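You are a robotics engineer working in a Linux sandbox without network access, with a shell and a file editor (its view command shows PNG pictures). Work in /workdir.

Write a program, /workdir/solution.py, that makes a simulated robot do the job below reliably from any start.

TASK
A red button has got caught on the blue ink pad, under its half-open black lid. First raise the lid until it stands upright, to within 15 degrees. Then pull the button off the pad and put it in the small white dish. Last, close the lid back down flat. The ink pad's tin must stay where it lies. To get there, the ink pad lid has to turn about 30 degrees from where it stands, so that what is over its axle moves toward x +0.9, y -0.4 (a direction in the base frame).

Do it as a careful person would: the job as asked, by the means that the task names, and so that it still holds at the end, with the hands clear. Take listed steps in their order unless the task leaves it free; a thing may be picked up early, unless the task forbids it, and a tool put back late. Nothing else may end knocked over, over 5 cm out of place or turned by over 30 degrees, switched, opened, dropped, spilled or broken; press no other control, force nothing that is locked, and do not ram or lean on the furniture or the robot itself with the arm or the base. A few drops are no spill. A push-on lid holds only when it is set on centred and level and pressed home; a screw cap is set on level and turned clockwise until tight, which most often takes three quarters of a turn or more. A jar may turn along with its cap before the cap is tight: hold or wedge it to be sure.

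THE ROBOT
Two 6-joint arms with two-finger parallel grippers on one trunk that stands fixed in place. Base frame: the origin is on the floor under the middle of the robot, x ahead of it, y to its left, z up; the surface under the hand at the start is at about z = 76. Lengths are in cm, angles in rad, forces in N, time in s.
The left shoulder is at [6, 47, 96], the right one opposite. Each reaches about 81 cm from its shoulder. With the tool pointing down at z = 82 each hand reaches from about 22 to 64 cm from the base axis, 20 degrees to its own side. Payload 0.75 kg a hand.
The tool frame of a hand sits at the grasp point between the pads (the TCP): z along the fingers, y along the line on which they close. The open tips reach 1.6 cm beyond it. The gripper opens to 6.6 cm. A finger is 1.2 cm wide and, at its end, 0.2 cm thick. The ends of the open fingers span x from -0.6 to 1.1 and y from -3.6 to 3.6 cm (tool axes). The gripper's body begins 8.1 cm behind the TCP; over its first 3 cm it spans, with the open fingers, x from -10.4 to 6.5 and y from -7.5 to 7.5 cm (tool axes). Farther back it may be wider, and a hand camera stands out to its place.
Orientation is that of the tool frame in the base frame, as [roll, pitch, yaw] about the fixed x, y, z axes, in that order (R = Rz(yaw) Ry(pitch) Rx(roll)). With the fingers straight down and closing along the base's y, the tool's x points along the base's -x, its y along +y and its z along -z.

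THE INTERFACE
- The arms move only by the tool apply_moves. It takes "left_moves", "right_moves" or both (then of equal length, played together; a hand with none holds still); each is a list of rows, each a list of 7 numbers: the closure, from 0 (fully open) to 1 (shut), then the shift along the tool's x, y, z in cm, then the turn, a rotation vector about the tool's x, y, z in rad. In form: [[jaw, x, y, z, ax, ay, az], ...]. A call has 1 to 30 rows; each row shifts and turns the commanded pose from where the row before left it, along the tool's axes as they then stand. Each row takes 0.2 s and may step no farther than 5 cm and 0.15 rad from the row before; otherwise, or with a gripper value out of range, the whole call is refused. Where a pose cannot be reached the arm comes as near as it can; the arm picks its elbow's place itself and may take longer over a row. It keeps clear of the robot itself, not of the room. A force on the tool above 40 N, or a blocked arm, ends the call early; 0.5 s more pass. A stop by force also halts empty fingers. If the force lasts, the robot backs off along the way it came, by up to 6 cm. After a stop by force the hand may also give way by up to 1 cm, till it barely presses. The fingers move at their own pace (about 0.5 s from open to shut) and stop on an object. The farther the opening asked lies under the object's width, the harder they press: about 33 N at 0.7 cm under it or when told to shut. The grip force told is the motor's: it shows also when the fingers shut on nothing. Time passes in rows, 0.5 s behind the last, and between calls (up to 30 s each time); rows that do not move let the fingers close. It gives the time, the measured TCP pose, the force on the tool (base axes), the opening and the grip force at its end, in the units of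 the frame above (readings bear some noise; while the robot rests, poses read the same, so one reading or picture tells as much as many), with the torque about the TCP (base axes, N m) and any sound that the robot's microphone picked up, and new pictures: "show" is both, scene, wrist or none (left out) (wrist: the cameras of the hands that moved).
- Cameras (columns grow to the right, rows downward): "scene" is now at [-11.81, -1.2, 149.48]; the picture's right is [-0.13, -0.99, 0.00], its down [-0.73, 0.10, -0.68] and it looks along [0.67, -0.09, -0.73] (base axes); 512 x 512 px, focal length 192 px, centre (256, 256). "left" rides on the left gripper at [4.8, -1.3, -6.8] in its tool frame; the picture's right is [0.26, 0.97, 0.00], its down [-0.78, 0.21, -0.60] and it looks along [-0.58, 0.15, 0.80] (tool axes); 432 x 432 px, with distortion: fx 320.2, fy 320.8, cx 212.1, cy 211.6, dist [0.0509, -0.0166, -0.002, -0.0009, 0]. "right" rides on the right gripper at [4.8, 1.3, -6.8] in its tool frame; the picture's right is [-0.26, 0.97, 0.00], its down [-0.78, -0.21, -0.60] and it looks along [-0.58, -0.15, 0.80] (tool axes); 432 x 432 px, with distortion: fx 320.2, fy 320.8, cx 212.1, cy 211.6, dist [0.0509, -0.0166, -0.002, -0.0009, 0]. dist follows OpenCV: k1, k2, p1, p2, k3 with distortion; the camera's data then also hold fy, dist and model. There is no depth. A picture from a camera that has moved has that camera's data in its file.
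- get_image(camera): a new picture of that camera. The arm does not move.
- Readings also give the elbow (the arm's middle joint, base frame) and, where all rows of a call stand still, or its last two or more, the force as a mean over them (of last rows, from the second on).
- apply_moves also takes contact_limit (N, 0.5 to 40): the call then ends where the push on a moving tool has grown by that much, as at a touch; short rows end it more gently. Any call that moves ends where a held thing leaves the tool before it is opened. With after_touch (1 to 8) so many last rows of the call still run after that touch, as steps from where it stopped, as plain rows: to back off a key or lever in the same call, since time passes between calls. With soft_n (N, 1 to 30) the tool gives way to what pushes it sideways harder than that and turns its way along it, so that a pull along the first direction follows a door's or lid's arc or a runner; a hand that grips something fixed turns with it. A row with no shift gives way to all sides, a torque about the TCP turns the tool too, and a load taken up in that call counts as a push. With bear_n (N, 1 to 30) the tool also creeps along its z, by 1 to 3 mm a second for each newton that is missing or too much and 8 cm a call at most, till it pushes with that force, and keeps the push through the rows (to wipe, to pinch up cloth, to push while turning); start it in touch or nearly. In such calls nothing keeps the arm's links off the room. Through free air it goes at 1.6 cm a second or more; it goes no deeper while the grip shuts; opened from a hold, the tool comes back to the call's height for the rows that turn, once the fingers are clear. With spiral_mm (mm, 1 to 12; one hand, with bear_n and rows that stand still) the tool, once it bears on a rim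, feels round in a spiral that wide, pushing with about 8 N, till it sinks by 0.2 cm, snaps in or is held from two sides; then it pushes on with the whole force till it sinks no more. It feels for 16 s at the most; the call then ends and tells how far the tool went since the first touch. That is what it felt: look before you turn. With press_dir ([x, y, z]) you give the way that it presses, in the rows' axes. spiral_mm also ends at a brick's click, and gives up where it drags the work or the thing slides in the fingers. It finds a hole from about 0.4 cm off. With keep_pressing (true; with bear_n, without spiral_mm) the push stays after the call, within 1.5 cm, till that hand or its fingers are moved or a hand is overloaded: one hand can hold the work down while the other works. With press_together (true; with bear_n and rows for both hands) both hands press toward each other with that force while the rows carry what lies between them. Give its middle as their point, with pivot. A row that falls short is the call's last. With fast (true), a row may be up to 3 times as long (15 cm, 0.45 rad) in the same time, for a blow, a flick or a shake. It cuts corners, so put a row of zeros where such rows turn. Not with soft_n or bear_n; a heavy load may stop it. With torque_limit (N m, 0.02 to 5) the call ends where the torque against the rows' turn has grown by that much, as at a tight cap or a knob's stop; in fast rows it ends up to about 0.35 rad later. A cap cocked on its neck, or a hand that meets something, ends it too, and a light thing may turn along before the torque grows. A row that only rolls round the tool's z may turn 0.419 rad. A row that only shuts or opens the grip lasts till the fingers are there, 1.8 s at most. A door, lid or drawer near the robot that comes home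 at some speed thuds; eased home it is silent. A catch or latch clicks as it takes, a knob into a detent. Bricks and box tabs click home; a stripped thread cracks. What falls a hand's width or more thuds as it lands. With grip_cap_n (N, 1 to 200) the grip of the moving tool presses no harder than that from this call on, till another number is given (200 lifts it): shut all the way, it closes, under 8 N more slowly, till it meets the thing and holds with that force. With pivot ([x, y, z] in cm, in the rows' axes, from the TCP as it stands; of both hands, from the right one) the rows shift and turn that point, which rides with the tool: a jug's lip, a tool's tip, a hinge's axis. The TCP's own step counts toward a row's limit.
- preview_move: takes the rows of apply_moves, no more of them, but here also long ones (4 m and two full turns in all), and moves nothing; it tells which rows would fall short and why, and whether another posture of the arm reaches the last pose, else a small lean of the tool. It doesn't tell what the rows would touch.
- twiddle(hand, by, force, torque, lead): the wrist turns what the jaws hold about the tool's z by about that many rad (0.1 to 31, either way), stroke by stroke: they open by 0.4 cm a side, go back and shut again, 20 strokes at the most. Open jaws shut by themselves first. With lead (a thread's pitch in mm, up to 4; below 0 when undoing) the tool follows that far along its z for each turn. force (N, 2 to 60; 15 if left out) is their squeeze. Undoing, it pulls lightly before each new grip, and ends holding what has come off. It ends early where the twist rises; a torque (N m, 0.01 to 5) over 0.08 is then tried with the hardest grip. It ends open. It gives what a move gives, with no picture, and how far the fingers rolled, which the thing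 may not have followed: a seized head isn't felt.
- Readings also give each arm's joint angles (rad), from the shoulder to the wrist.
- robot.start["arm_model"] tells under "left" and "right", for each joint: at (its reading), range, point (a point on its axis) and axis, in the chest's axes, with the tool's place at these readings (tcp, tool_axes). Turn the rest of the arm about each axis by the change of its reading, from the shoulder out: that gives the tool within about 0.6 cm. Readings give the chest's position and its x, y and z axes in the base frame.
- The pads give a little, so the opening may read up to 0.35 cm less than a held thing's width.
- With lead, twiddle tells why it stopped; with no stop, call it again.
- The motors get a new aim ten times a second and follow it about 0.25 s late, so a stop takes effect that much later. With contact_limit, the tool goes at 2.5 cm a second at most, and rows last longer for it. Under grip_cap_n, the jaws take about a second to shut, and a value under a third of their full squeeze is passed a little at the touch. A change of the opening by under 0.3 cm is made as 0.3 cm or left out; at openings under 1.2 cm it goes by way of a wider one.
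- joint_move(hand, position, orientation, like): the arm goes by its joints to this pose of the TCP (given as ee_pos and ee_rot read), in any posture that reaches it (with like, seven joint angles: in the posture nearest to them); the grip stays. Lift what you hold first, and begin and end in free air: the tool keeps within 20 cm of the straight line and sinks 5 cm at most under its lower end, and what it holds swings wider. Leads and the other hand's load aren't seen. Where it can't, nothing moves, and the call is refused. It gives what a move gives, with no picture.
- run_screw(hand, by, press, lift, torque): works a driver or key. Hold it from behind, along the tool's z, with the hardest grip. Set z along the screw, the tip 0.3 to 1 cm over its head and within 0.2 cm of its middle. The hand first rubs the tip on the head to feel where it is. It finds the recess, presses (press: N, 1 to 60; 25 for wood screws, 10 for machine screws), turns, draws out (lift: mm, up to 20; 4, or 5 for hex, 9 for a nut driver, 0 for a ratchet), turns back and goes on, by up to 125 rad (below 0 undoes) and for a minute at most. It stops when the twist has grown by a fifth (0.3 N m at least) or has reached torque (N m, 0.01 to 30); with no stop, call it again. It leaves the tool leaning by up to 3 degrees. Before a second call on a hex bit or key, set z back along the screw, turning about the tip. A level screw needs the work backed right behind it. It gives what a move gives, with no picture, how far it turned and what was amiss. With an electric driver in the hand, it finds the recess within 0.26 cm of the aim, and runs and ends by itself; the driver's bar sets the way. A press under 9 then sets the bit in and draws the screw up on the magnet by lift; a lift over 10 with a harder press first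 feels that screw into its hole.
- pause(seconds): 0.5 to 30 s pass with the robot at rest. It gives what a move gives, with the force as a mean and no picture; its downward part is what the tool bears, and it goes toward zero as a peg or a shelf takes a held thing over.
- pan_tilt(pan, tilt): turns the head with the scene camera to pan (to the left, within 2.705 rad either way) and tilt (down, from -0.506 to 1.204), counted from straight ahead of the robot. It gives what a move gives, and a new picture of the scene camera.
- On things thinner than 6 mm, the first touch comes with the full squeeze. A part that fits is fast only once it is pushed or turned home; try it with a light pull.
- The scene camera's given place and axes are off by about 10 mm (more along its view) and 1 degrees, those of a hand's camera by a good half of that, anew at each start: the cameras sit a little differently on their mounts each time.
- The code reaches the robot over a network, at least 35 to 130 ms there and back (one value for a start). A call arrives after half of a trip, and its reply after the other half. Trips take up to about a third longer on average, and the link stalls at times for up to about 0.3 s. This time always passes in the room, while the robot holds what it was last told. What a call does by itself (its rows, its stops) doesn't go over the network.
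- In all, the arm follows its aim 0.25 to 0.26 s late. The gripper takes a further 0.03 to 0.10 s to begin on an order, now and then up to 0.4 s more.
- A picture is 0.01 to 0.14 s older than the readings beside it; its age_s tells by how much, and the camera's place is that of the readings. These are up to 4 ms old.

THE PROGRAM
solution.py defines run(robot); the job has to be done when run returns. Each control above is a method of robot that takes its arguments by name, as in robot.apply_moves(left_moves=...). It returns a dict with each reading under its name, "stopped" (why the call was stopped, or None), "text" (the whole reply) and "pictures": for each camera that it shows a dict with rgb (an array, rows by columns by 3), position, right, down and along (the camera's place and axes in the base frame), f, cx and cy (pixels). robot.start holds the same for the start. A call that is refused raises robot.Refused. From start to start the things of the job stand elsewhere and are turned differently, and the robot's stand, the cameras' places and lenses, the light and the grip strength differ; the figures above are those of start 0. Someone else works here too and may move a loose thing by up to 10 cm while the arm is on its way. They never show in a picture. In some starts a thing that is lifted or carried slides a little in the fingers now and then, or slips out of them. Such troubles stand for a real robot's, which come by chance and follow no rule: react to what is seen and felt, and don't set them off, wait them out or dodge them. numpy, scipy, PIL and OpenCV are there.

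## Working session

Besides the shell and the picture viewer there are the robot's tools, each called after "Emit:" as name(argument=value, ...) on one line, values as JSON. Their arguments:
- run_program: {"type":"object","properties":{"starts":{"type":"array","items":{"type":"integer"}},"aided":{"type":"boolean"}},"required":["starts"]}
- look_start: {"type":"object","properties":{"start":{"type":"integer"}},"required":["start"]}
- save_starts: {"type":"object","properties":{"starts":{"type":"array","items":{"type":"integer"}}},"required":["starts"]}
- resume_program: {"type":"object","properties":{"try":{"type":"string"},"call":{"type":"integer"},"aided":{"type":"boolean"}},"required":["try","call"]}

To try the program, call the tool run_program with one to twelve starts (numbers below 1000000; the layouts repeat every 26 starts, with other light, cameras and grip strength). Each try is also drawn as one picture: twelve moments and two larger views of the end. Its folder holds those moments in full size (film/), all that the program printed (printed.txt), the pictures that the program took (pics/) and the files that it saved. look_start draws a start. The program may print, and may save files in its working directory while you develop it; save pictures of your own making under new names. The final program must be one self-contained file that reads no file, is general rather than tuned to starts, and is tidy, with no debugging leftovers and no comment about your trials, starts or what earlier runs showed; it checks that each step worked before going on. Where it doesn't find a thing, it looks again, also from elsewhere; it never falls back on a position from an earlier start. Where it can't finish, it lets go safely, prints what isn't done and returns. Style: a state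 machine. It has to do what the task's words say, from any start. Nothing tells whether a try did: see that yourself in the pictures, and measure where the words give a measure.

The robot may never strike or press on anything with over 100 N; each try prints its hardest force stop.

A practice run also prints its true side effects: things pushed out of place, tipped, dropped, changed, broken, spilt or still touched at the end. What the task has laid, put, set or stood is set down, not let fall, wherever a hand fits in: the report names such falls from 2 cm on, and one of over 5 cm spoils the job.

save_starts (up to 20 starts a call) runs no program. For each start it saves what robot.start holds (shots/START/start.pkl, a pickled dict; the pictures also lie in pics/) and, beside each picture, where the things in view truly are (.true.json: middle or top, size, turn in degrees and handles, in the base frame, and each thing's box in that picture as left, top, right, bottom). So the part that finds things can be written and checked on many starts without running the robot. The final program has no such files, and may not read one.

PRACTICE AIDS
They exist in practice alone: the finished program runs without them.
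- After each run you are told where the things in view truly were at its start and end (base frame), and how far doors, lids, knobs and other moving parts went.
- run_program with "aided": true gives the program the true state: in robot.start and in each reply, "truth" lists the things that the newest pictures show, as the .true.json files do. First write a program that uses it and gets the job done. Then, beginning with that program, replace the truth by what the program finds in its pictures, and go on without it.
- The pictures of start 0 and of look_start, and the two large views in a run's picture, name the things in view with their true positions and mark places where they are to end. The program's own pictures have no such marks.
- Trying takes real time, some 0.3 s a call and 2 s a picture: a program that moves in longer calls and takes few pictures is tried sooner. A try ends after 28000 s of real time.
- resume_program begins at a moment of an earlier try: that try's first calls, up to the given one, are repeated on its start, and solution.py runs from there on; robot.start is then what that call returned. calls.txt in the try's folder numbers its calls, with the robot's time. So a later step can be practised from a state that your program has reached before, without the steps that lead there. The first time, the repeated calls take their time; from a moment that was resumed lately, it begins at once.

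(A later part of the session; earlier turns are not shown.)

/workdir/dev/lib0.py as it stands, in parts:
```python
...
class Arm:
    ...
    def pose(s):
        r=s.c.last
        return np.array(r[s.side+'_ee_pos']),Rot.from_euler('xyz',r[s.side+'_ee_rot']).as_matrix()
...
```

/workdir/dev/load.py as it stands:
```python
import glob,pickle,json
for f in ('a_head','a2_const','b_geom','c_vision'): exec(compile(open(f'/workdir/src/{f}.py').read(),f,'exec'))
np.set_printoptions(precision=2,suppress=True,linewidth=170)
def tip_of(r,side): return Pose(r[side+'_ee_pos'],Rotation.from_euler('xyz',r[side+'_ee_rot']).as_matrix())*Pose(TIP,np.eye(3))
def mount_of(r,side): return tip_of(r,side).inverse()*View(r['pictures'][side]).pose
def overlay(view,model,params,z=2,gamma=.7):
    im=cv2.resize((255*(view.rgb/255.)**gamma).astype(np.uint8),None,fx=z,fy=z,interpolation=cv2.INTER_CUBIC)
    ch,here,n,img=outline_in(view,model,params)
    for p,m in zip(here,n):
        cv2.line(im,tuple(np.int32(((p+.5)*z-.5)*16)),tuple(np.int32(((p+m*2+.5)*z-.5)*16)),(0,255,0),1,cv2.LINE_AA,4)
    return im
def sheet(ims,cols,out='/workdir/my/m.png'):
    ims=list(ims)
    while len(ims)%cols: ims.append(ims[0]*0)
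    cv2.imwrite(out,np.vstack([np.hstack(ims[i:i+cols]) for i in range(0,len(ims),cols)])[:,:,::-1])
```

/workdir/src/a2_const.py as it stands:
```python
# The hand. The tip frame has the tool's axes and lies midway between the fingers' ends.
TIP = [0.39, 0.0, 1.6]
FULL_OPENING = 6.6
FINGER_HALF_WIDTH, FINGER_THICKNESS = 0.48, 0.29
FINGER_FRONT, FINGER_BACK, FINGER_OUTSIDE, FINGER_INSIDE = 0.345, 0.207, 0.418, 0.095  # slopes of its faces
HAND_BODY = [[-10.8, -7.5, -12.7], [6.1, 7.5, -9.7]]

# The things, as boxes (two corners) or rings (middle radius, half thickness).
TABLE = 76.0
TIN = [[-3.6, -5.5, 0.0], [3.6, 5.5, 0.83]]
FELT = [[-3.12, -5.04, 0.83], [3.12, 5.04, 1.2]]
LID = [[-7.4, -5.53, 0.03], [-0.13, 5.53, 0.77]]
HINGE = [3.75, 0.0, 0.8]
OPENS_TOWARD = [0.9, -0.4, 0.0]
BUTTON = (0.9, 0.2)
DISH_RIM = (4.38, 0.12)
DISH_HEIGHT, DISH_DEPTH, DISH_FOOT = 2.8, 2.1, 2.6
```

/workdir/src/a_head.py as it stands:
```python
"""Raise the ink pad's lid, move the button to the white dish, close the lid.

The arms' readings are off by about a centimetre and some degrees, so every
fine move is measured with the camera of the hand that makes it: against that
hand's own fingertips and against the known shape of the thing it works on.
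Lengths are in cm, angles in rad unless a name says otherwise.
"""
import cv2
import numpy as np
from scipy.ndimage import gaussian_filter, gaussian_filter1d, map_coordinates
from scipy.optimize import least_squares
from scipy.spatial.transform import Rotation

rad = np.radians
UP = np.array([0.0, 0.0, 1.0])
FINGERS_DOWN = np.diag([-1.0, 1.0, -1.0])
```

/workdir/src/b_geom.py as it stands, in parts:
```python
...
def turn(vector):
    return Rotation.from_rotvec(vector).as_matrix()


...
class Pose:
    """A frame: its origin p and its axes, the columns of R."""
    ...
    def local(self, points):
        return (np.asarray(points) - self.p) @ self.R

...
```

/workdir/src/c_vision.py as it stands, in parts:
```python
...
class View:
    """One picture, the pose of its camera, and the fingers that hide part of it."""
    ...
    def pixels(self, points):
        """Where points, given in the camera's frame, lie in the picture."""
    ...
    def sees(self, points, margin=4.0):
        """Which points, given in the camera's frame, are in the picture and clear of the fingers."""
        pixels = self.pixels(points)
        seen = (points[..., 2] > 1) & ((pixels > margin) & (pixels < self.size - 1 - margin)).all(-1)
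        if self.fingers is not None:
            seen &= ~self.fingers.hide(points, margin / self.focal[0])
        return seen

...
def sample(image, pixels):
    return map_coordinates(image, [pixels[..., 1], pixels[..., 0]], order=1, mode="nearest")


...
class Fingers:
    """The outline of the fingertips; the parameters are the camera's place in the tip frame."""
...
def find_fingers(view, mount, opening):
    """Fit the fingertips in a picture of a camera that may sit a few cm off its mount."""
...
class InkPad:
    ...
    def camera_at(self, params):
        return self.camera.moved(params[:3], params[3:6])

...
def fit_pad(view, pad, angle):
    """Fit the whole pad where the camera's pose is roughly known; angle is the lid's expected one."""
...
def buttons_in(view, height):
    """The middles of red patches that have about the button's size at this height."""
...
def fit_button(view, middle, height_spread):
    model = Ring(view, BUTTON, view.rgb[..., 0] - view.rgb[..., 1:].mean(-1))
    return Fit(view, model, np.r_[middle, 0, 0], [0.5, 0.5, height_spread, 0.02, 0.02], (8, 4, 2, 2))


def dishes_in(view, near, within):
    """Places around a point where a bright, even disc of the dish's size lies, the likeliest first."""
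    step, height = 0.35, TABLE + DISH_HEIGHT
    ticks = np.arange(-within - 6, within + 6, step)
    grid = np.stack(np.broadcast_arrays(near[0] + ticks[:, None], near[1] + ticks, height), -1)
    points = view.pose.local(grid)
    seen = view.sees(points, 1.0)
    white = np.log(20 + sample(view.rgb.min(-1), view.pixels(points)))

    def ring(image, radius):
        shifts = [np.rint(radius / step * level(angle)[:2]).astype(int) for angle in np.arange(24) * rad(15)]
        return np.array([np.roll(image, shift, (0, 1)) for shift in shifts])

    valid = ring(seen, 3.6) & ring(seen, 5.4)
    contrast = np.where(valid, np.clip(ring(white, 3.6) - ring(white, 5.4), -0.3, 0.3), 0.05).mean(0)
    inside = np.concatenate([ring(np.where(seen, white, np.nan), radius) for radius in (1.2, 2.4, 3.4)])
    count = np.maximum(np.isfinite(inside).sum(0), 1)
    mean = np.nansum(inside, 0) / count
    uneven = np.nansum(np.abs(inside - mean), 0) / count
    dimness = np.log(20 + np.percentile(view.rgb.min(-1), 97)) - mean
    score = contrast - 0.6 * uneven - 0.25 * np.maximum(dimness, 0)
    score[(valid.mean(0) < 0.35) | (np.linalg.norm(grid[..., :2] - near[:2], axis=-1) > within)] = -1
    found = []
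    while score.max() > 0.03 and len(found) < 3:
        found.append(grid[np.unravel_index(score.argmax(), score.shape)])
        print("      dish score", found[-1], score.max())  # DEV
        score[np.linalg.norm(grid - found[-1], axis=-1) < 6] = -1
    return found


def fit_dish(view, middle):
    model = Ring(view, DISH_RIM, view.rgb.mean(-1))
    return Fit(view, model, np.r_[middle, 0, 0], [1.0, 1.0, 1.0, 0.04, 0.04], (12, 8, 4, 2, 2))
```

View /workdir/my/m.png

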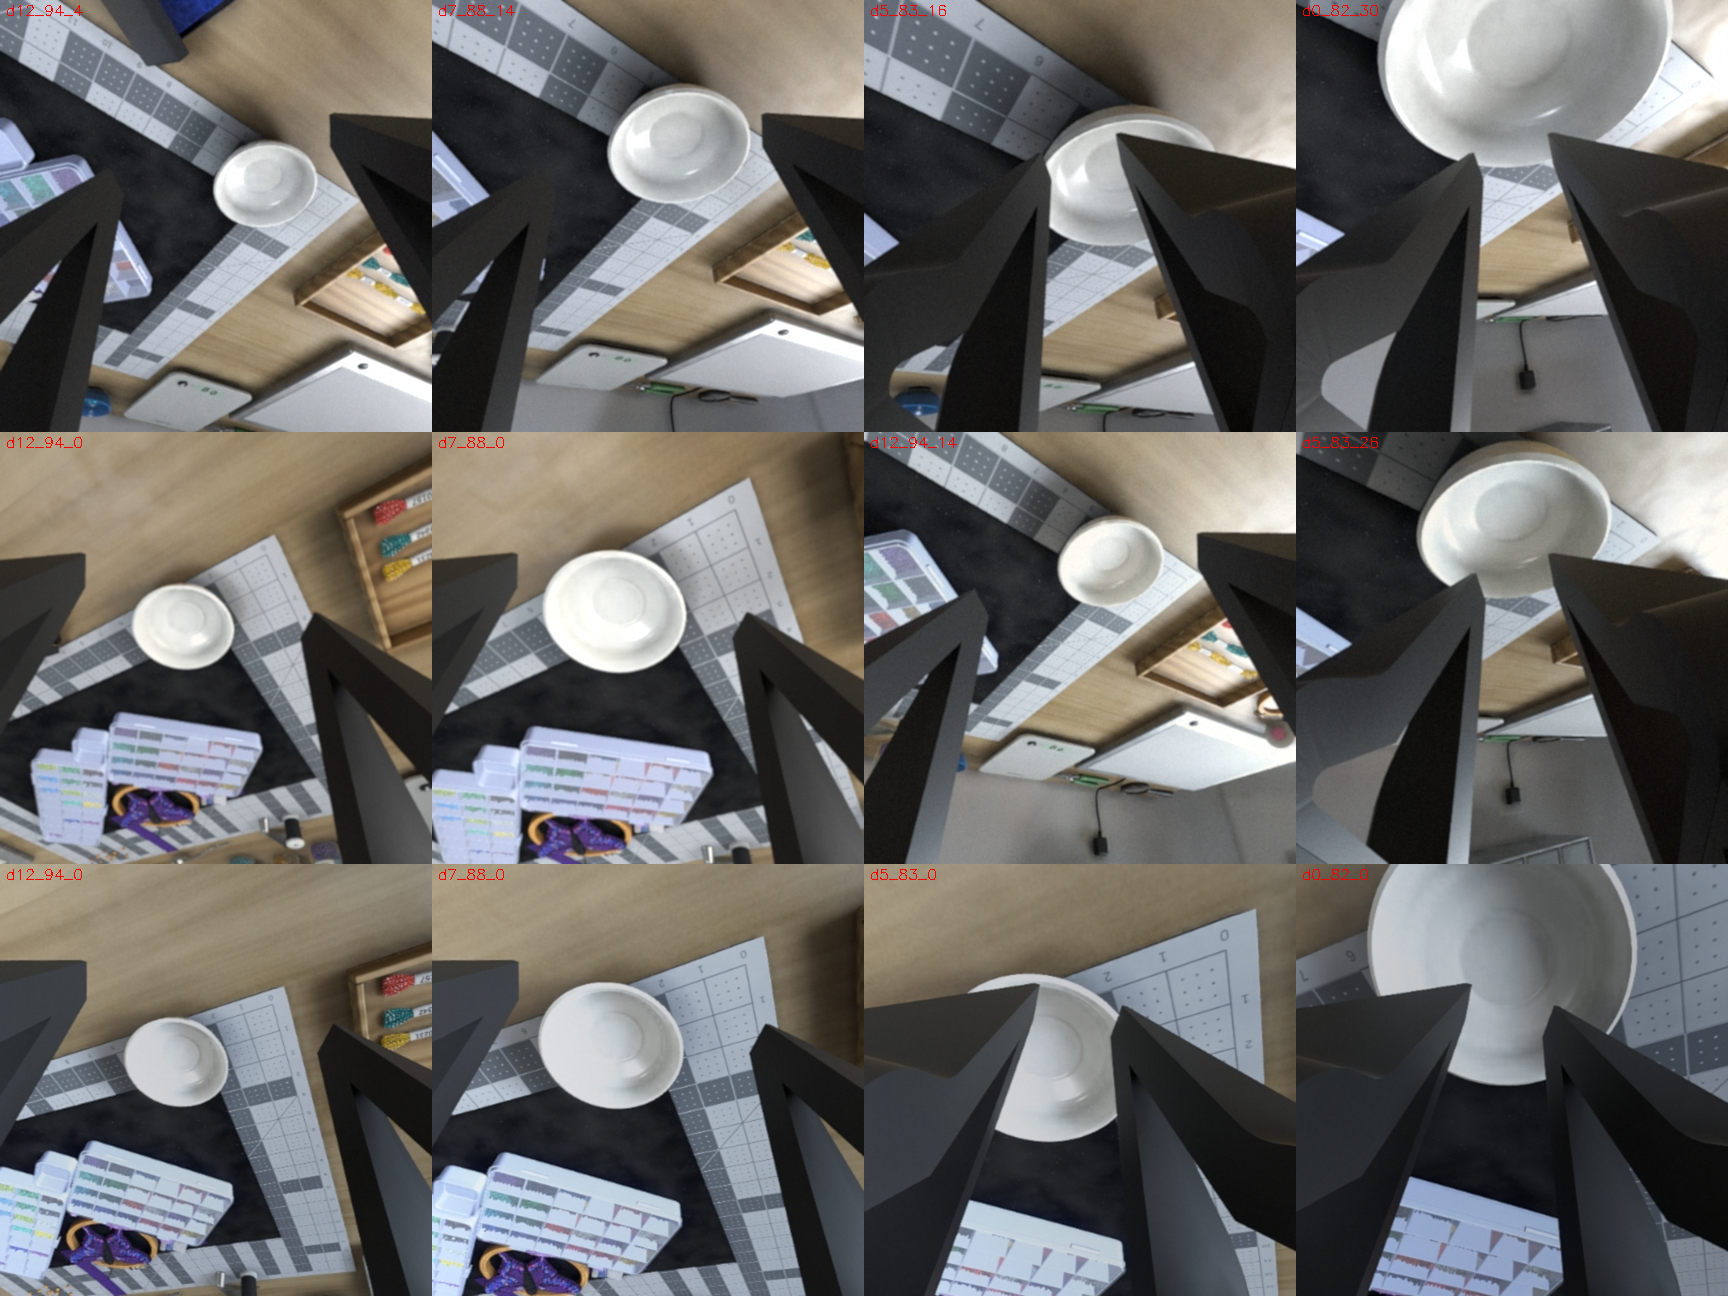

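View /workdir/my/m2.png

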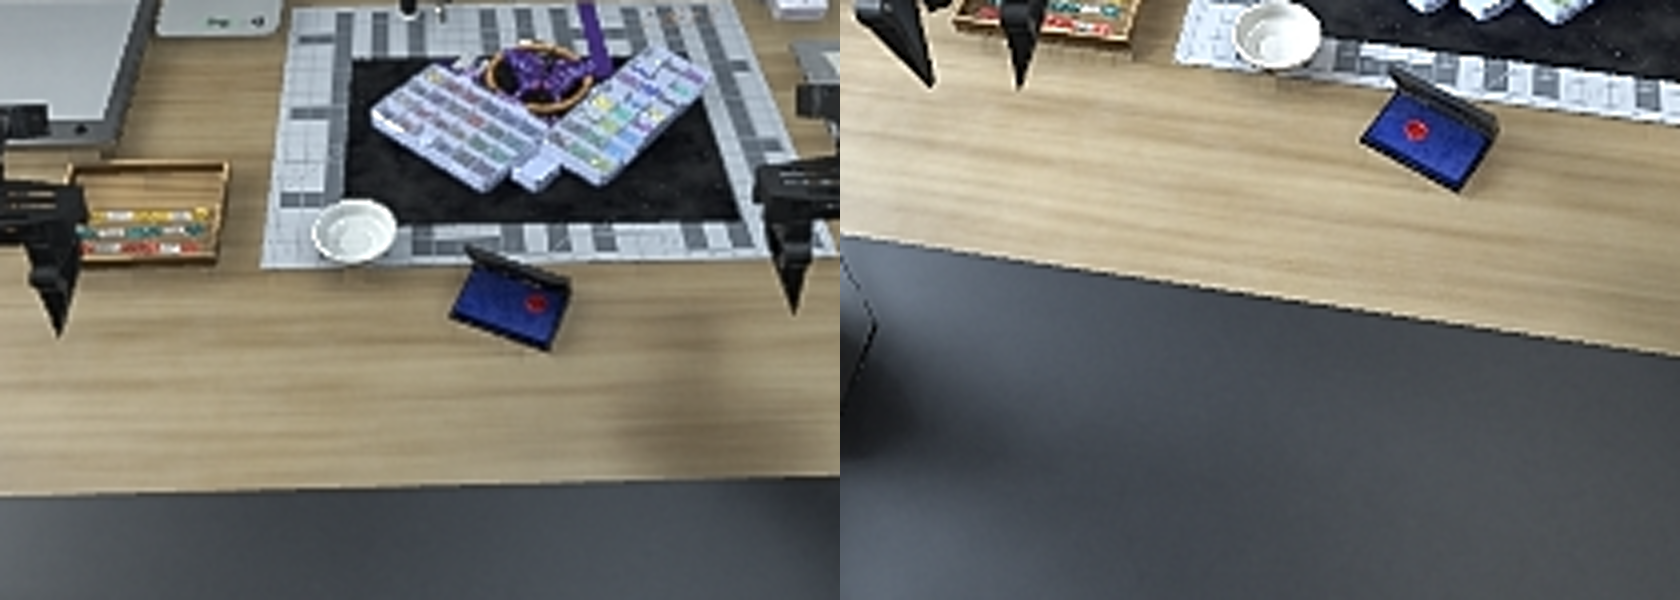

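```bash
cd /workdir && python3 - <<'E'
s=open('src/c_vision.py').read()
i=s.index('def dishes_in');j=s.index('def fit_dish')
s=s[:i]+'''def dishes_in(view, near, within):
    """Places around a point where a round edge of the dish's size holds an even white, the likeliest first."""
    step = 0.2
    ticks = np.arange(-within - 6, within + 6, step)
    grid = np.stack(np.broadcast_arrays(near[0] + ticks[:, None], near[1] + ticks, TABLE + DISH_HEIGHT), -1)
    points = view.pose.local(grid)
    seen = view.sees(points).astype(float)
    palest = view.rgb.min(-1)
    white = np.log((20 + sample(palest, view.pixels(points))) / (20 + np.percentile(palest, 97)))
    slope = (gaussian_filter(white, 1.0, (1, 0)) + 1j * gaussian_filter(white, 1.0, (0, 1))) / step
    edges = slope ** 2 / (np.abs(slope) ** 2 + 0.15 ** 2)
    spokes = step * (np.arange(-27, 28)[:, None] + 1j * np.arange(-27, 28))
    ring, disc = np.exp(-((np.abs(spokes) - sum(DISH_RIM)) / 0.3) ** 2), 1.0 * (np.abs(spokes) < 3.6)

    def mean_under(image, weights, phase=1.0):
        total = fftconvolve(image * seen, weights * phase, "same").real
        return total / np.maximum(fftconvolve(seen, weights, "same"), 0.45 * weights.sum())

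    score = (mean_under(edges, ring, np.exp(-2j * np.angle(spokes)))
             - 0.4 * mean_under(np.abs(edges), disc) + 0.6 * mean_under(np.minimum(white, 0), disc))
    score[np.linalg.norm(grid[..., :2] - near[:2], axis=-1) > within] = 0
    found = []
    while score.max() > 0.02 and len(found) < 3:
        found.append(grid[np.unravel_index(score.argmax(), score.shape)])
        print("      dish score", found[-1], score.max())  # DEV
        score[np.linalg.norm(grid - found[-1], axis=-1) < 6] = 0
    return found


'''+s[j:]
open('src/c_vision.py','w').write(s)
s=open('src/a_head.py').read().replace('from scipy.optimize import least_squares\n','from scipy.signal import fftconvolve\n');open('src/a_head.py','w').write(s)
s=open('src/a2_const.py').read().replace('2.8, 2.1, 2.6','3.05, 2.05, 2.6');open('src/a2_const.py','w').write(s)
E
cat > dev/t_d.py <<'E'
exec(open('/workdir/dev/load.py').read())
import io,contextlib,time
def cands(v,near,w,D):
    b=io.StringIO()
    with contextlib.redirect_stdout(b): Ds=dishes_in(v,near,w)
    return Ds,[((d-D)[:2].round(1).tolist(),round(float(l.split()[-1]),2)) for d,l in zip(Ds,b.getvalue().splitlines())]
for s in range(40):
    r=pickle.load(open(f'shots/{s}/start.pkl','rb'));T={}
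    for c in('scene','left','right'):
        for t in json.load(open(f'shots/{s}/pics/000_{c}.true.json'))['things']:T[t['name']]=t
    v=View(r['pictures']['scene']);P=np.array(T['ink pad']['centre']);D=np.array(T['white bead dish']['centre']);t=time.time()
    print(s,round(v.focal[0]),cands(v,P,35,D)[1])
print(time.time()-t)
ims=[]
for r in ('006_start1','007_start5','007_start2'):
    L=pickle.load(open(f'runs/{r}/log.pkl','rb'));D=np.array([t for t in L[0][1]['truth'] if t['name']=='white bead dish'][0]['centre'])
    for t,x in L:
        if 'scene' in x['pictures']: print(r,t,'scene',cands(View(x['pictures']['scene']),D,35,D)[1])
        if t[0]!='d':continue
        side=list(x['pictures'])[0];m=mount_of(x,side)
        pk=[y for tt,y in L if side in y['pictures'] and tt!='start'][0];f=find_fingers(View(pk['pictures'][side]),m,pk[side+'_gripper_width']);m=Pose(f.params,m.R)
        v=View(x['pictures'][side],tip_of(x,side)*m);v.fingers=Fingers(v,m,x[side+'_gripper_width'])
        Ds,c=cands(v,D,14,D);s=''
        if Ds:
            F=fit_dish(v,Ds[0]);s=(F.params[:3]-D*[1,1,0],np.degrees(F.params[3:]),round(F.support,2),F.count);ims.append(cv2.resize(overlay(v,F.model,F.params),(432,432),interpolation=cv2.INTER_AREA))
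        print(r,t,side,c,s)
sheet(ims,5)
E
python3 dev/t_d.py
```

```text
0 192 [([2.4, -0.7], 0.48), ([12.0, 4.7], 0.15), ([1.0, 5.3], 0.1)]
1 244 [([-1.4, -0.9], 0.39), ([15.6, -32.3], 0.17)]
2 222 [([2.4, -0.7], 0.59), ([1.0, 5.3], 0.25), ([16.6, 4.9], 0.24)]
3 232 [([0.6, -1.5], 0.62), ([-0.4, 4.7], 0.29), ([19.2, -6.9], 0.25)]
4 211 [([-0.6, 0.3], 0.56), ([-1.6, 6.3], 0.2), ([17.8, -5.1], 0.11)]
5 216 [([0.2, 0.5], 0.66), ([-1.0, 6.5], 0.29), ([10.4, 6.3], 0.27)]
6 228 [([-1.2, -2.5], 0.45), ([16.2, -34.3], 0.13)]
7 203 []
8 201 [([0.2, -1.1], 0.58), ([-1.2, 4.9], 0.25), ([18.0, -6.5], 0.16)]
9 218 [([3.2, 0.9], 0.54), ([1.4, 7.5], 0.15), ([21.2, -33.1], 0.14)]
10 218 [([0.4, 0.3], 0.57), ([13.2, -28.9], 0.1), ([13.6, -17.1], 0.06)]
11 196 [([0.6, -0.7], 0.39), ([-0.6, 5.3], 0.21), ([18.0, -32.3], 0.09)]
12 240 [([-0.2, -1.1], 0.57), ([-1.2, 4.9], 0.27), ([17.8, -6.5], 0.22)]
13 218 [([0.0, -1.3], 0.64), ([-1.2, 4.7], 0.19), ([18.2, -7.1], 0.15)]
14 210 [([3.2, 1.7], 0.44), ([22.6, -31.1], 0.17), ([17.0, -27.9], 0.04)]
15 221 [([-0.6, -2.3], 0.56), ([-1.4, 3.7], 0.28), ([7.2, 3.3], 0.25)]
16 209 [([2.6, 1.5], 0.56), ([1.4, 7.7], 0.24), ([21.2, -4.3], 0.09)]
17 196 [([1.2, 0.3], 0.55), ([0.2, 6.3], 0.25), ([11.4, 6.3], 0.24)]
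18 259 [([1.2, -1.1], 0.42), ([14.6, -29.1], 0.12), ([-0.4, 5.9], 0.03)]
19 255 [([0.2, -0.9], 0.55), ([-0.6, 5.3], 0.15), ([18.8, -6.5], 0.07)]
20 212 [([-1.0, -0.7], 0.56), ([-2.0, 5.3], 0.3), ([16.6, -6.3], 0.23)]
21 230 [([2.6, -0.9], 0.3), ([1.4, 5.5], 0.22), ([17.8, -31.3], 0.12)]
22 224 [([0.6, -1.3], 0.59), ([-0.6, 4.9], 0.3), ([13.8, 4.7], 0.26)]
23 213 [([-0.6, 0.3], 0.53), ([-1.4, 6.3], 0.29), ([12.0, -27.7], 0.17)]
24 220 [([2.4, 1.1], 0.55), ([1.2, 7.3], 0.26), ([16.4, -29.1], 0.13)]
25 231 [([-0.6, 0.3], 0.44), ([9.2, 5.3], 0.19), ([13.0, -27.1], 0.13)]
26 244 [([1.2, -1.3], 0.61), ([0.0, 4.7], 0.27), ([19.6, -6.7], 0.18)]
27 242 [([1.6, -1.5], 0.6), ([0.6, 4.5], 0.29), ([19.0, -35.3], 0.27)]
28 231 [([3.0, 1.3], 0.6), ([2.0, 7.3], 0.29), ([22.2, -4.3], 0.18)]
29 216 [([1.8, 1.1], 0.58), ([0.4, 7.1], 0.32), ([20.2, -3.9], 0.25)]
30 222 [([0.0, 1.9], 0.6), ([-1.0, 7.9], 0.28), ([18.8, -3.5], 0.17)]
31 204 [([1.2, 4.3], 0.36), ([2.6, -1.7], 0.33), ([17.6, -31.5], 0.14)]
32 236 [([-3.4, 8.3], 0.25), ([12.8, -25.5], 0.16), ([21.4, -33.3], 0.15)]
33 260 [([-0.8, 0.5], 0.56), ([9.6, -12.9], 0.11), ([17.0, -31.9], 0.08)]
34 212 [([-0.6, 2.5], 0.58), ([-1.6, 8.7], 0.29), ([17.4, -2.5], 0.23)]
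35 202 [([-1.2, -0.7], 0.51), ([-2.2, 5.3], 0.23)]
36 206 [([10.0, 5.5], 0.44), ([-1.4, 4.7], 0.39), ([0.0, -1.7], 0.37)]
37 195 [([3.0, 0.9], 0.45), ([1.6, 7.1], 0.19), ([15.2, 8.9], 0.06)]
38 221 [([1.0, 1.9], 0.64), ([-0.2, 8.1], 0.26), ([19.6, -28.7], 0.2)]
39 266 [([1.6, 0.3], 0.65), ([0.4, 6.3], 0.26), ([11.4, 6.1], 0.25)]
0.32857680320739746
006_start1 start scene [([-1.2, -0.8], 0.38), ([31.6, -12.4], 0.13), ([13.6, -30.0], 0.09)]
006_start1 d10_92_8 right [([0.6, 0.6], 0.52), ([-7.4, 11.8], 0.15), ([-7.8, -11.6], 0.07)] (array([ 0.49,  0.63, 79.42]), array([-1.35, -1.41]), 0.88, 79)
006_start1 d4_88_20 right [([0.2, 0.6], 0.43), ([-2.8, -7.6], 0.18), ([-7.8, 8.0], 0.1)] (array([ 0.16,  0.84, 79.15]), array([-1.14, -2.38]), 0.93, 76)
006_start1 d4_88_20 right [([0.4, 0.6], 0.41), ([11.0, 4.6], 0.33), ([-2.8, -7.6], 0.21)] (array([ 0.15,  0.83, 79.17]), array([-1.31, -2.71]), 0.97, 63)
006_start1 d0_88_30 right [([-0.0, 0.6], 0.43), ([-7.0, 10.6], 0.2), ([11.6, -7.8], 0.12)] (array([ 0.14,  0.84, 79.02]), array([ 0.36, -0.04]), 1.0, 33)
006_start1 d10_92_0 left [([-0.6, -1.4], 0.72), ([-7.8, -6.8], 0.23), ([-3.8, -13.4], 0.2)] (array([-0.85, -0.99, 79.36]), array([-2.41,  0.61]), 1.0, 90)
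006_start1 d4_88_0 left [([-0.6, -1.0], 0.67), ([-3.4, -9.6], 0.29), ([11.8, 7.4], 0.21)] (array([-0.66, -0.72, 79.24]), array([-1.71,  1.02]), 1.0, 90)
006_start1 d4_88_0 left [([-0.6, -1.0], 0.6), ([7.8, 4.4], 0.28), ([-8.4, 5.8], 0.21)] (array([-0.67, -0.71, 79.32]), array([-1.45,  1.32]), 1.0, 60)
006_start1 d0_88_6 left [([-0.4, -0.8], 0.63), ([3.8, -10.8], 0.26), ([5.2, 12.6], 0.26)] (array([-0.58, -0.61, 79.21]), array([-0.55, -0.76]), 1.0, 56)
006_start1 d0_84_4 left [([-0.4, -0.6], 0.49), ([-8.2, -5.0], 0.17), ([10.4, 0.8], 0.13)] (array([-0.47, -0.38, 79.18]), array([-1.21, -0.28]), 0.98, 48)
007_start5 start scene [([0.2, 0.6], 0.67), ([-1.0, 6.6], 0.27), ([10.4, 6.2], 0.27)]
007_start5 park scene [([0.2, 0.6], 0.67), ([-1.0, 6.6], 0.26), ([10.2, 6.2], 0.25)]
007_start5 d12_94_4 right [([-0.4, 1.6], 0.58), ([-8.8, 6.6], 0.24), ([10.4, 6.8], 0.15)] (array([-0.75,  1.41, 79.81]), array([-0.06,  0.06]), 1.0, 90)
007_start5 d7_88_14 right [([-0.0, 1.2], 0.52), ([-8.2, -8.6], 0.18), ([10.4, 6.0], 0.07)] (array([-0.37,  1.07, 79.64]), array([-0.21,  0.14]), 0.92, 83)
007_start5 d5_83_16 right [([0.2, 1.0], 0.42), ([8.6, -1.4], 0.27), ([4.4, 13.2], 0.23)] (array([-0.15,  1.03, 79.31]), array([ 0.63, -0.49]), 0.93, 42)
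007_start5 d0_82_30 right [([0.6, 1.0], 0.37), ([10.0, 4.0], 0.29), ([4.4, 12.4], 0.25)] (array([-0.12,  0.64, 79.48]), array([-0.48, -0.63]), 0.79, 41)
007_start5 d12_94_0 left [([-0.0, 0.8], 0.8), ([-7.8, -11.0], 0.3), ([9.6, 10.0], 0.21)] (array([ 0.03,  0.68, 78.82]), array([ 0.59, -0.32]), 1.0, 90)
007_start5 d7_88_0 left [([-0.0, 0.4], 0.73), ([-3.2, -12.4], 0.17), ([11.2, 7.8], 0.16)] (array([-0.01,  0.46, 78.88]), array([ 1.14, -0.05]), 1.0, 90)
007_start5 d5_83_0 left [([-0.0, 0.4], 0.64), ([-0.0, 14.0], 0.19), ([-8.6, 9.2], 0.11)] (array([ 0.06,  0.38, 78.81]), array([ 0.61, -0.15]), 1.0, 44)
007_start5 d0_82_4 left [([-0.0, 0.4], 0.43), ([-7.4, -4.8], 0.21), ([8.0, 8.8], 0.14)] (array([ 0.01,  0.3 , 78.93]), array([1.  , 0.36]), 1.0, 51)
007_start2 start scene [([2.4, -0.8], 0.59), ([1.0, 5.2], 0.25), ([16.6, 4.8], 0.24)]
007_start2 park scene [([2.2, -0.8], 0.59), ([1.0, 5.2], 0.29), ([12.4, 5.2], 0.24)]
007_start2 d12_94_14 right [([-1.0, -0.4], 0.5), ([-8.6, -11.0], 0.11), ([-9.4, 6.4], 0.1)] (array([-1.  , -0.21, 79.09]), array([0.15, 1.77]), 0.78, 70)
007_start2 d7_88_24 right [([-0.4, -0.4], 0.4), ([-3.2, -11.2], 0.17), ([-8.4, -4.2], 0.13)] (array([-0.29, -0.13, 78.97]), array([-2.54,  1.39]), 0.77, 69)
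007_start2 d5_83_26 right [([-0.0, -0.4], 0.3), ([8.8, 1.8], 0.3), ([-9.0, 5.8], 0.29)] (array([-0.02, -0.16, 78.98]), array([-2.75,  1.12]), 0.8, 56)
007_start2 d12_94_0 left [([0.4, -0.6], 0.72), ([-8.8, -7.6], 0.2)] (array([ 0.2 , -0.38, 79.22]), array([ 1.2 , -2.52]), 1.0, 90)
007_start2 d7_88_0 left [([0.2, -0.6], 0.68), ([-4.2, -11.6], 0.15), ([11.6, 7.4], 0.08)] (array([ 0.06, -0.46, 79.13]), array([ 1.99, -2.25]), 1.0, 90)
007_start2 d5_83_0 left [([-0.0, -0.6], 0.5), ([0.4, 13.4], 0.29), ([5.8, 4.6], 0.14)] (array([-0.22, -0.56, 79.18]), array([ 1.77, -1.23]), 1.0, 39)
007_start2 d0_82_0 left [([-0.0, -0.4], 0.34), ([-7.0, -5.8], 0.2), ([9.4, 1.6], 0.11)] (array([ 0.02, -0.35, 78.97]), array([ 1.36, -1.31]), 1.0, 42)
```

```bash
cd /workdir && cat > dev/t_b.py <<'E'
exec(open('/workdir/dev/load.py').read())
import io,contextlib,time
ims=[];false=[]
for r in ('005_start0','006_start1','007_start5','007_start2'):
    L=pickle.load(open(f'runs/{r}/log.pkl','rb'));T={t['name']:t for t in L[0][1]['truth']};D=np.array(T['white bead dish']['centre'])
    P=Pose([*T['ink pad']['centre'][:2],76],turn(UP*rad(-25)));B=np.array(T['button']['centre']);M={}
    for i,(t,x) in enumerate(L[1:]):
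        for side in x['pictures']:
            if side=='scene':continue
            m=mount_of(x,side)
            if side not in M:
                f=find_fingers(View(x['pictures'][side]),m,x[side+'_gripper_width']);M[side]=Pose(f.params,m.R)
            m=M[side]
            v=View(x['pictures'][side],tip_of(x,side)*m);v.fingers=Fingers(v,m,x[side+'_gripper_width'])
            if t[0]=='d' and r!='005_start0':
                with contextlib.redirect_stdout(io.StringIO()): Ds=dishes_in(v,D,14)
                for d in Ds[1:]:
                    F=fit_dish(v,d);false.append((round(F.support,2),F.count,round(F.params[2]-79.1,1)))
                continue
            if t=='park' or (r=='005_start0' and i%4 and i<46):continue
            t0=time.time();F=fit_pad(v,P,rad(60));t0=time.time()-t0
            v.pose=P*F.model.camera_at(F.params);s=''
            for b in buttons_in(v,77.4):
                if np.linalg.norm(b-B)<4:
                    G=fit_button(v,b,.02);H=fit_button(v,b,1.);s=(G.params[:3]-B,round(G.support,2),'free',H.params[:3]-B,round(H.support,2),H.count)
                    c=v.pixels(v.pose.local(b)).astype(int);im=overlay(v,H.model,H.params,3);im=np.pad(im,((150,150),(150,150),(0,0)));ims.append(im[c[1]*3:c[1]*3+300,c[0]*3:c[0]*3+300])
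            print(r[-1],t,side[0],'%.1fs'%t0,round(F.support,2),F.count,'lid %.1f'%np.degrees(F.params[6]),*s)
print(sorted(false)[::-1][:14]);sheet(ims[::2],6)
E
python3 dev/t_b.py
```

```text
0 v2 r 1.2s 0.99 298 lid 59.6 [ 0.01  0.01 -0.  ] 1.0 free [ 0.05 -0.02 -0.07] 1.0 90
0 a68 r 0.9s 0.83 150 lid 104.4 [-0.01 -0.04 -0.  ] 1.0 free [ 0.02 -0.07 -0.08] 1.0 90
0 a97 r 1.4s 0.47 101 lid 127.9
0 v4 r 0.9s 0.91 230 lid 89.5 [ 0.01 -0.02 -0.  ] 1.0 free [ 0.04 -0.05 -0.08] 1.0 90
0 [0, 0, -0.2] r 1.2s 0.94 221 lid 89.5 [ 0.01 -0.02 -0.  ] 1.0 free [ 0.04 -0.05 -0.08] 1.0 90
0 [0, 0, 0.2] r 1.4s 0.93 215 lid 89.5 [ 0.01 -0.01 -0.  ] 1.0 free [ 0.05 -0.06 -0.1 ] 1.0 90
0 [-0.2, 0, 0] r 1.2s 0.91 229 lid 89.6 [ 0.01 -0.02 -0.  ] 1.0 free [ 0.04 -0.07 -0.1 ] 1.0 90
0 [0, 0.2, 0] r 1.1s 0.92 213 lid 89.5 [ 0.01 -0.02 -0.  ] 1.0 free [ 0.05 -0.07 -0.11] 1.0 90
0 [0, -0.2, 0] r 1.2s 0.93 225 lid 89.6 [ 0.01 -0.02 -0.  ] 1.0 free [ 0.04 -0.06 -0.08] 1.0 90
0 behind r 0.8s 0.74 52 lid 90.9
0 c50 r 1.0s 0.76 71 lid -0.3
0 c3 r 0.9s 0.63 76 lid 57.3
0 c-2 r 1.2s 0.66 76 lid 42.1
0 up r 0.9s 0.42 83 lid 149.7
0 v3 r 1.2s 0.37 98 lid 149.3
0 v2 r 1.2s 0.4 94 lid 59.6
1 f6.6 r 0.4s 0.0 0 lid 60.0
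1 f5.5 r 0.6s 0.0 0 lid 60.0
1 f4.4 r 0.6s 0.0 0 lid 60.0
1 f3.3 r 0.4s 0.0 0 lid 60.0
1 f2.2 r 0.6s 0.0 0 lid 60.0
1 f6.6 l 0.4s 0.0 0 lid 60.0
1 f5.5 l 0.5s 0.0 0 lid 60.0
1 f4.4 l 0.5s 0.0 0 lid 60.0
1 f3.3 l 0.5s 0.0 0 lid 60.0
1 f2.2 l 0.5s 0.0 0 lid 60.0
5 p-25_0_16 r 0.9s 0.99 298 lid 59.4 [0.02 0.   0.  ] 1.0 free [-0.02  0.03  0.07] 1.0 90
5 p-25_0_10 r 1.0s 1.0 273 lid 59.8 [ 0.03 -0.02  0.  ] 1.0 free [ 0.02 -0.01  0.01] 1.0 90
5 p-25_0_7 r 1.2s 1.0 243 lid 59.9 [ 0.02 -0.03 -0.  ] 1.0 free [ 0.06 -0.06 -0.08] 1.0 90
5 p-25_0_10 r 1.1s 0.99 277 lid 59.7 [ 0.03 -0.02 -0.  ] 1.0 free [ 0.05 -0.04 -0.05] 1.0 90
5 p-25_20_12 r 1.0s 0.88 260 lid 59.7 [ 0.09 -0.05  0.  ] 1.0 free [ 0.08 -0.05  0.01] 1.0 90
5 p-25_-15_4 r 1.0s 0.97 194 lid 60.8 [ 0.02 -0.03  0.  ] 1.0 free [ 0.01 -0.02  0.04] 1.0 90
5 p15_0_10 r 0.9s 0.96 258 lid 59.6 [ 0.04  0.01 -0.  ] 1.0 free [ 0.08  0.01 -0.06] 1.0 90
5 p45_15_13 r 0.9s 0.69 192 lid 59.6 [ 0.07  0.05 -0.  ] 1.0 free [ 0.12  0.09 -0.06] 1.0 90
5 p-55_0_10 r 1.4s 0.96 243 lid 60.6 [0.05 0.01 0.  ] 1.0 free [0.04 0.02 0.02] 1.0 90
5 p-25_0_10 r 1.0s 0.99 270 lid 59.7 [ 0.03 -0.02  0.  ] 1.0 free [ 0.03 -0.02 -0.  ] 1.0 90
5 p-25_0_16 l 1.1s 0.99 298 lid 59.3 [ 0.03 -0.01  0.  ] 1.0 free [ 0.03 -0.    0.01] 1.0 90
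5 p-25_20_12 l 1.2s 0.9 270 lid 59.7 [ 0.11 -0.05 -0.  ] 1.0 free [ 0.12 -0.05 -0.01] 1.0 90
5 p-55_0_10 l 1.2s 0.99 276 lid 60.3 [ 0.05 -0.    0.  ] 1.0 free [0.01 0.06 0.09] 1.0 90
5 p-55_20_14 l 1.0s 0.89 247 lid 61.2 [ 0.13 -0.01  0.  ] 1.0 free [0.07 0.09 0.08] 1.0 90
2 p-25_0_16 r 1.1s 1.0 299 lid 59.5 [ 0.04  0.06 -0.  ] 1.0 free [ 0.06  0.05 -0.03] 1.0 90
2 p-25_0_10 r 1.1s 0.99 298 lid 59.7 [ 0.04  0.03 -0.  ] 1.0 free [ 0.05  0.03 -0.01] 1.0 90
2 p-25_0_7 r 1.1s 1.0 299 lid 59.8 [ 0.04  0.03 -0.  ] 1.0 free [ 0.06  0.02 -0.05] 1.0 90
2 p-25_0_10 r 0.9s 1.0 299 lid 59.7 [ 0.03  0.03 -0.  ] 1.0 free [ 0.07  0.01 -0.06] 1.0 90
2 p-25_20_12 r 1.1s 0.88 265 lid 53.2 [ 0.06  0.02 -0.  ] 1.0 free [ 0.06  0.02 -0.  ] 1.0 90
2 p-25_-15_4 r 1.0s 0.93 235 lid 60.7 [ 0.03  0.   -0.  ] 1.0 free [ 0.05 -0.02 -0.11] 1.0 90
2 p15_0_10 r 1.1s 0.97 269 lid 59.7 [ 0.06  0.06 -0.  ] 1.0 free [ 0.25  0.11 -0.25] 1.0 90
2 p45_15_13 r 1.1s 0.8 221 lid 60.0 [ 0.11  0.14 -0.  ] 1.0 free [ 0.26  0.28 -0.18] 1.0 90
2 p-25_0_10 r 1.1s 1.0 299 lid 59.7 [ 0.04  0.03 -0.  ] 1.0 free [ 0.07  0.01 -0.05] 1.0 90
2 p-25_0_16 l 0.9s 0.99 298 lid 59.6 [ 0.03  0.02 -0.  ] 1.0 free [ 0.14 -0.02 -0.17] 1.0 90
2 p-25_0_10 l 0.9s 1.0 295 lid 60.0 [ 0.05  0.03 -0.  ] 1.0 free [ 0.1   0.01 -0.08] 1.0 90
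2 p-25_0_7 l 1.0s 0.99 264 lid 60.2 [ 0.04  0.01 -0.  ] 1.0 free [ 0.07 -0.   -0.06] 1.0 90
2 p-25_0_10 l 1.0s 0.98 294 lid 60.0 [ 0.05  0.02 -0.  ] 1.0 free [ 0.11  0.   -0.09] 1.0 90
2 p-25_20_12 l 0.9s 0.91 230 lid 53.9 [ 0.06 -0.04  0.  ] 1.0 free [ 0.02 -0.02  0.04] 1.0 90
2 p-55_0_10 l 1.0s 0.95 266 lid 60.3 [ 0.06  0.04 -0.  ] 1.0 free [ 0.07  0.02 -0.03] 1.0 90
2 p-55_20_14 l 0.9s 0.92 248 lid 61.4 [0.19 0.15 0.  ] 1.0 free [0.13 0.23 0.09] 1.0 90
2 p-25_0_10 l 1.0s 1.0 294 lid 60.0 [ 0.05  0.03 -0.  ] 1.0 free [ 0.12  0.   -0.12] 1.0 90
[(0.83, 10, np.float64(0.0)), (0.67, 20, np.float64(-0.1)), (0.65, 24, np.float64(-0.1)), (0.62, 16, np.float64(-0.1)), (0.59, 22, np.float64(-0.2)), (0.59, 16, np.float64(-0.1)), (0.56, 50, np.float64(-0.1)), (0.56, 18, np.float64(0.0)), (0.55, 12, np.float64(-0.4)), (0.54, 14, np.float64(-0.2)), (0.53, 19, np.float64(0.1)), (0.5, 12, np.float64(-0.2)), (0.5, 12, np.float64(-0.2)), (0.48, 11, np.float64(0.1))]
```

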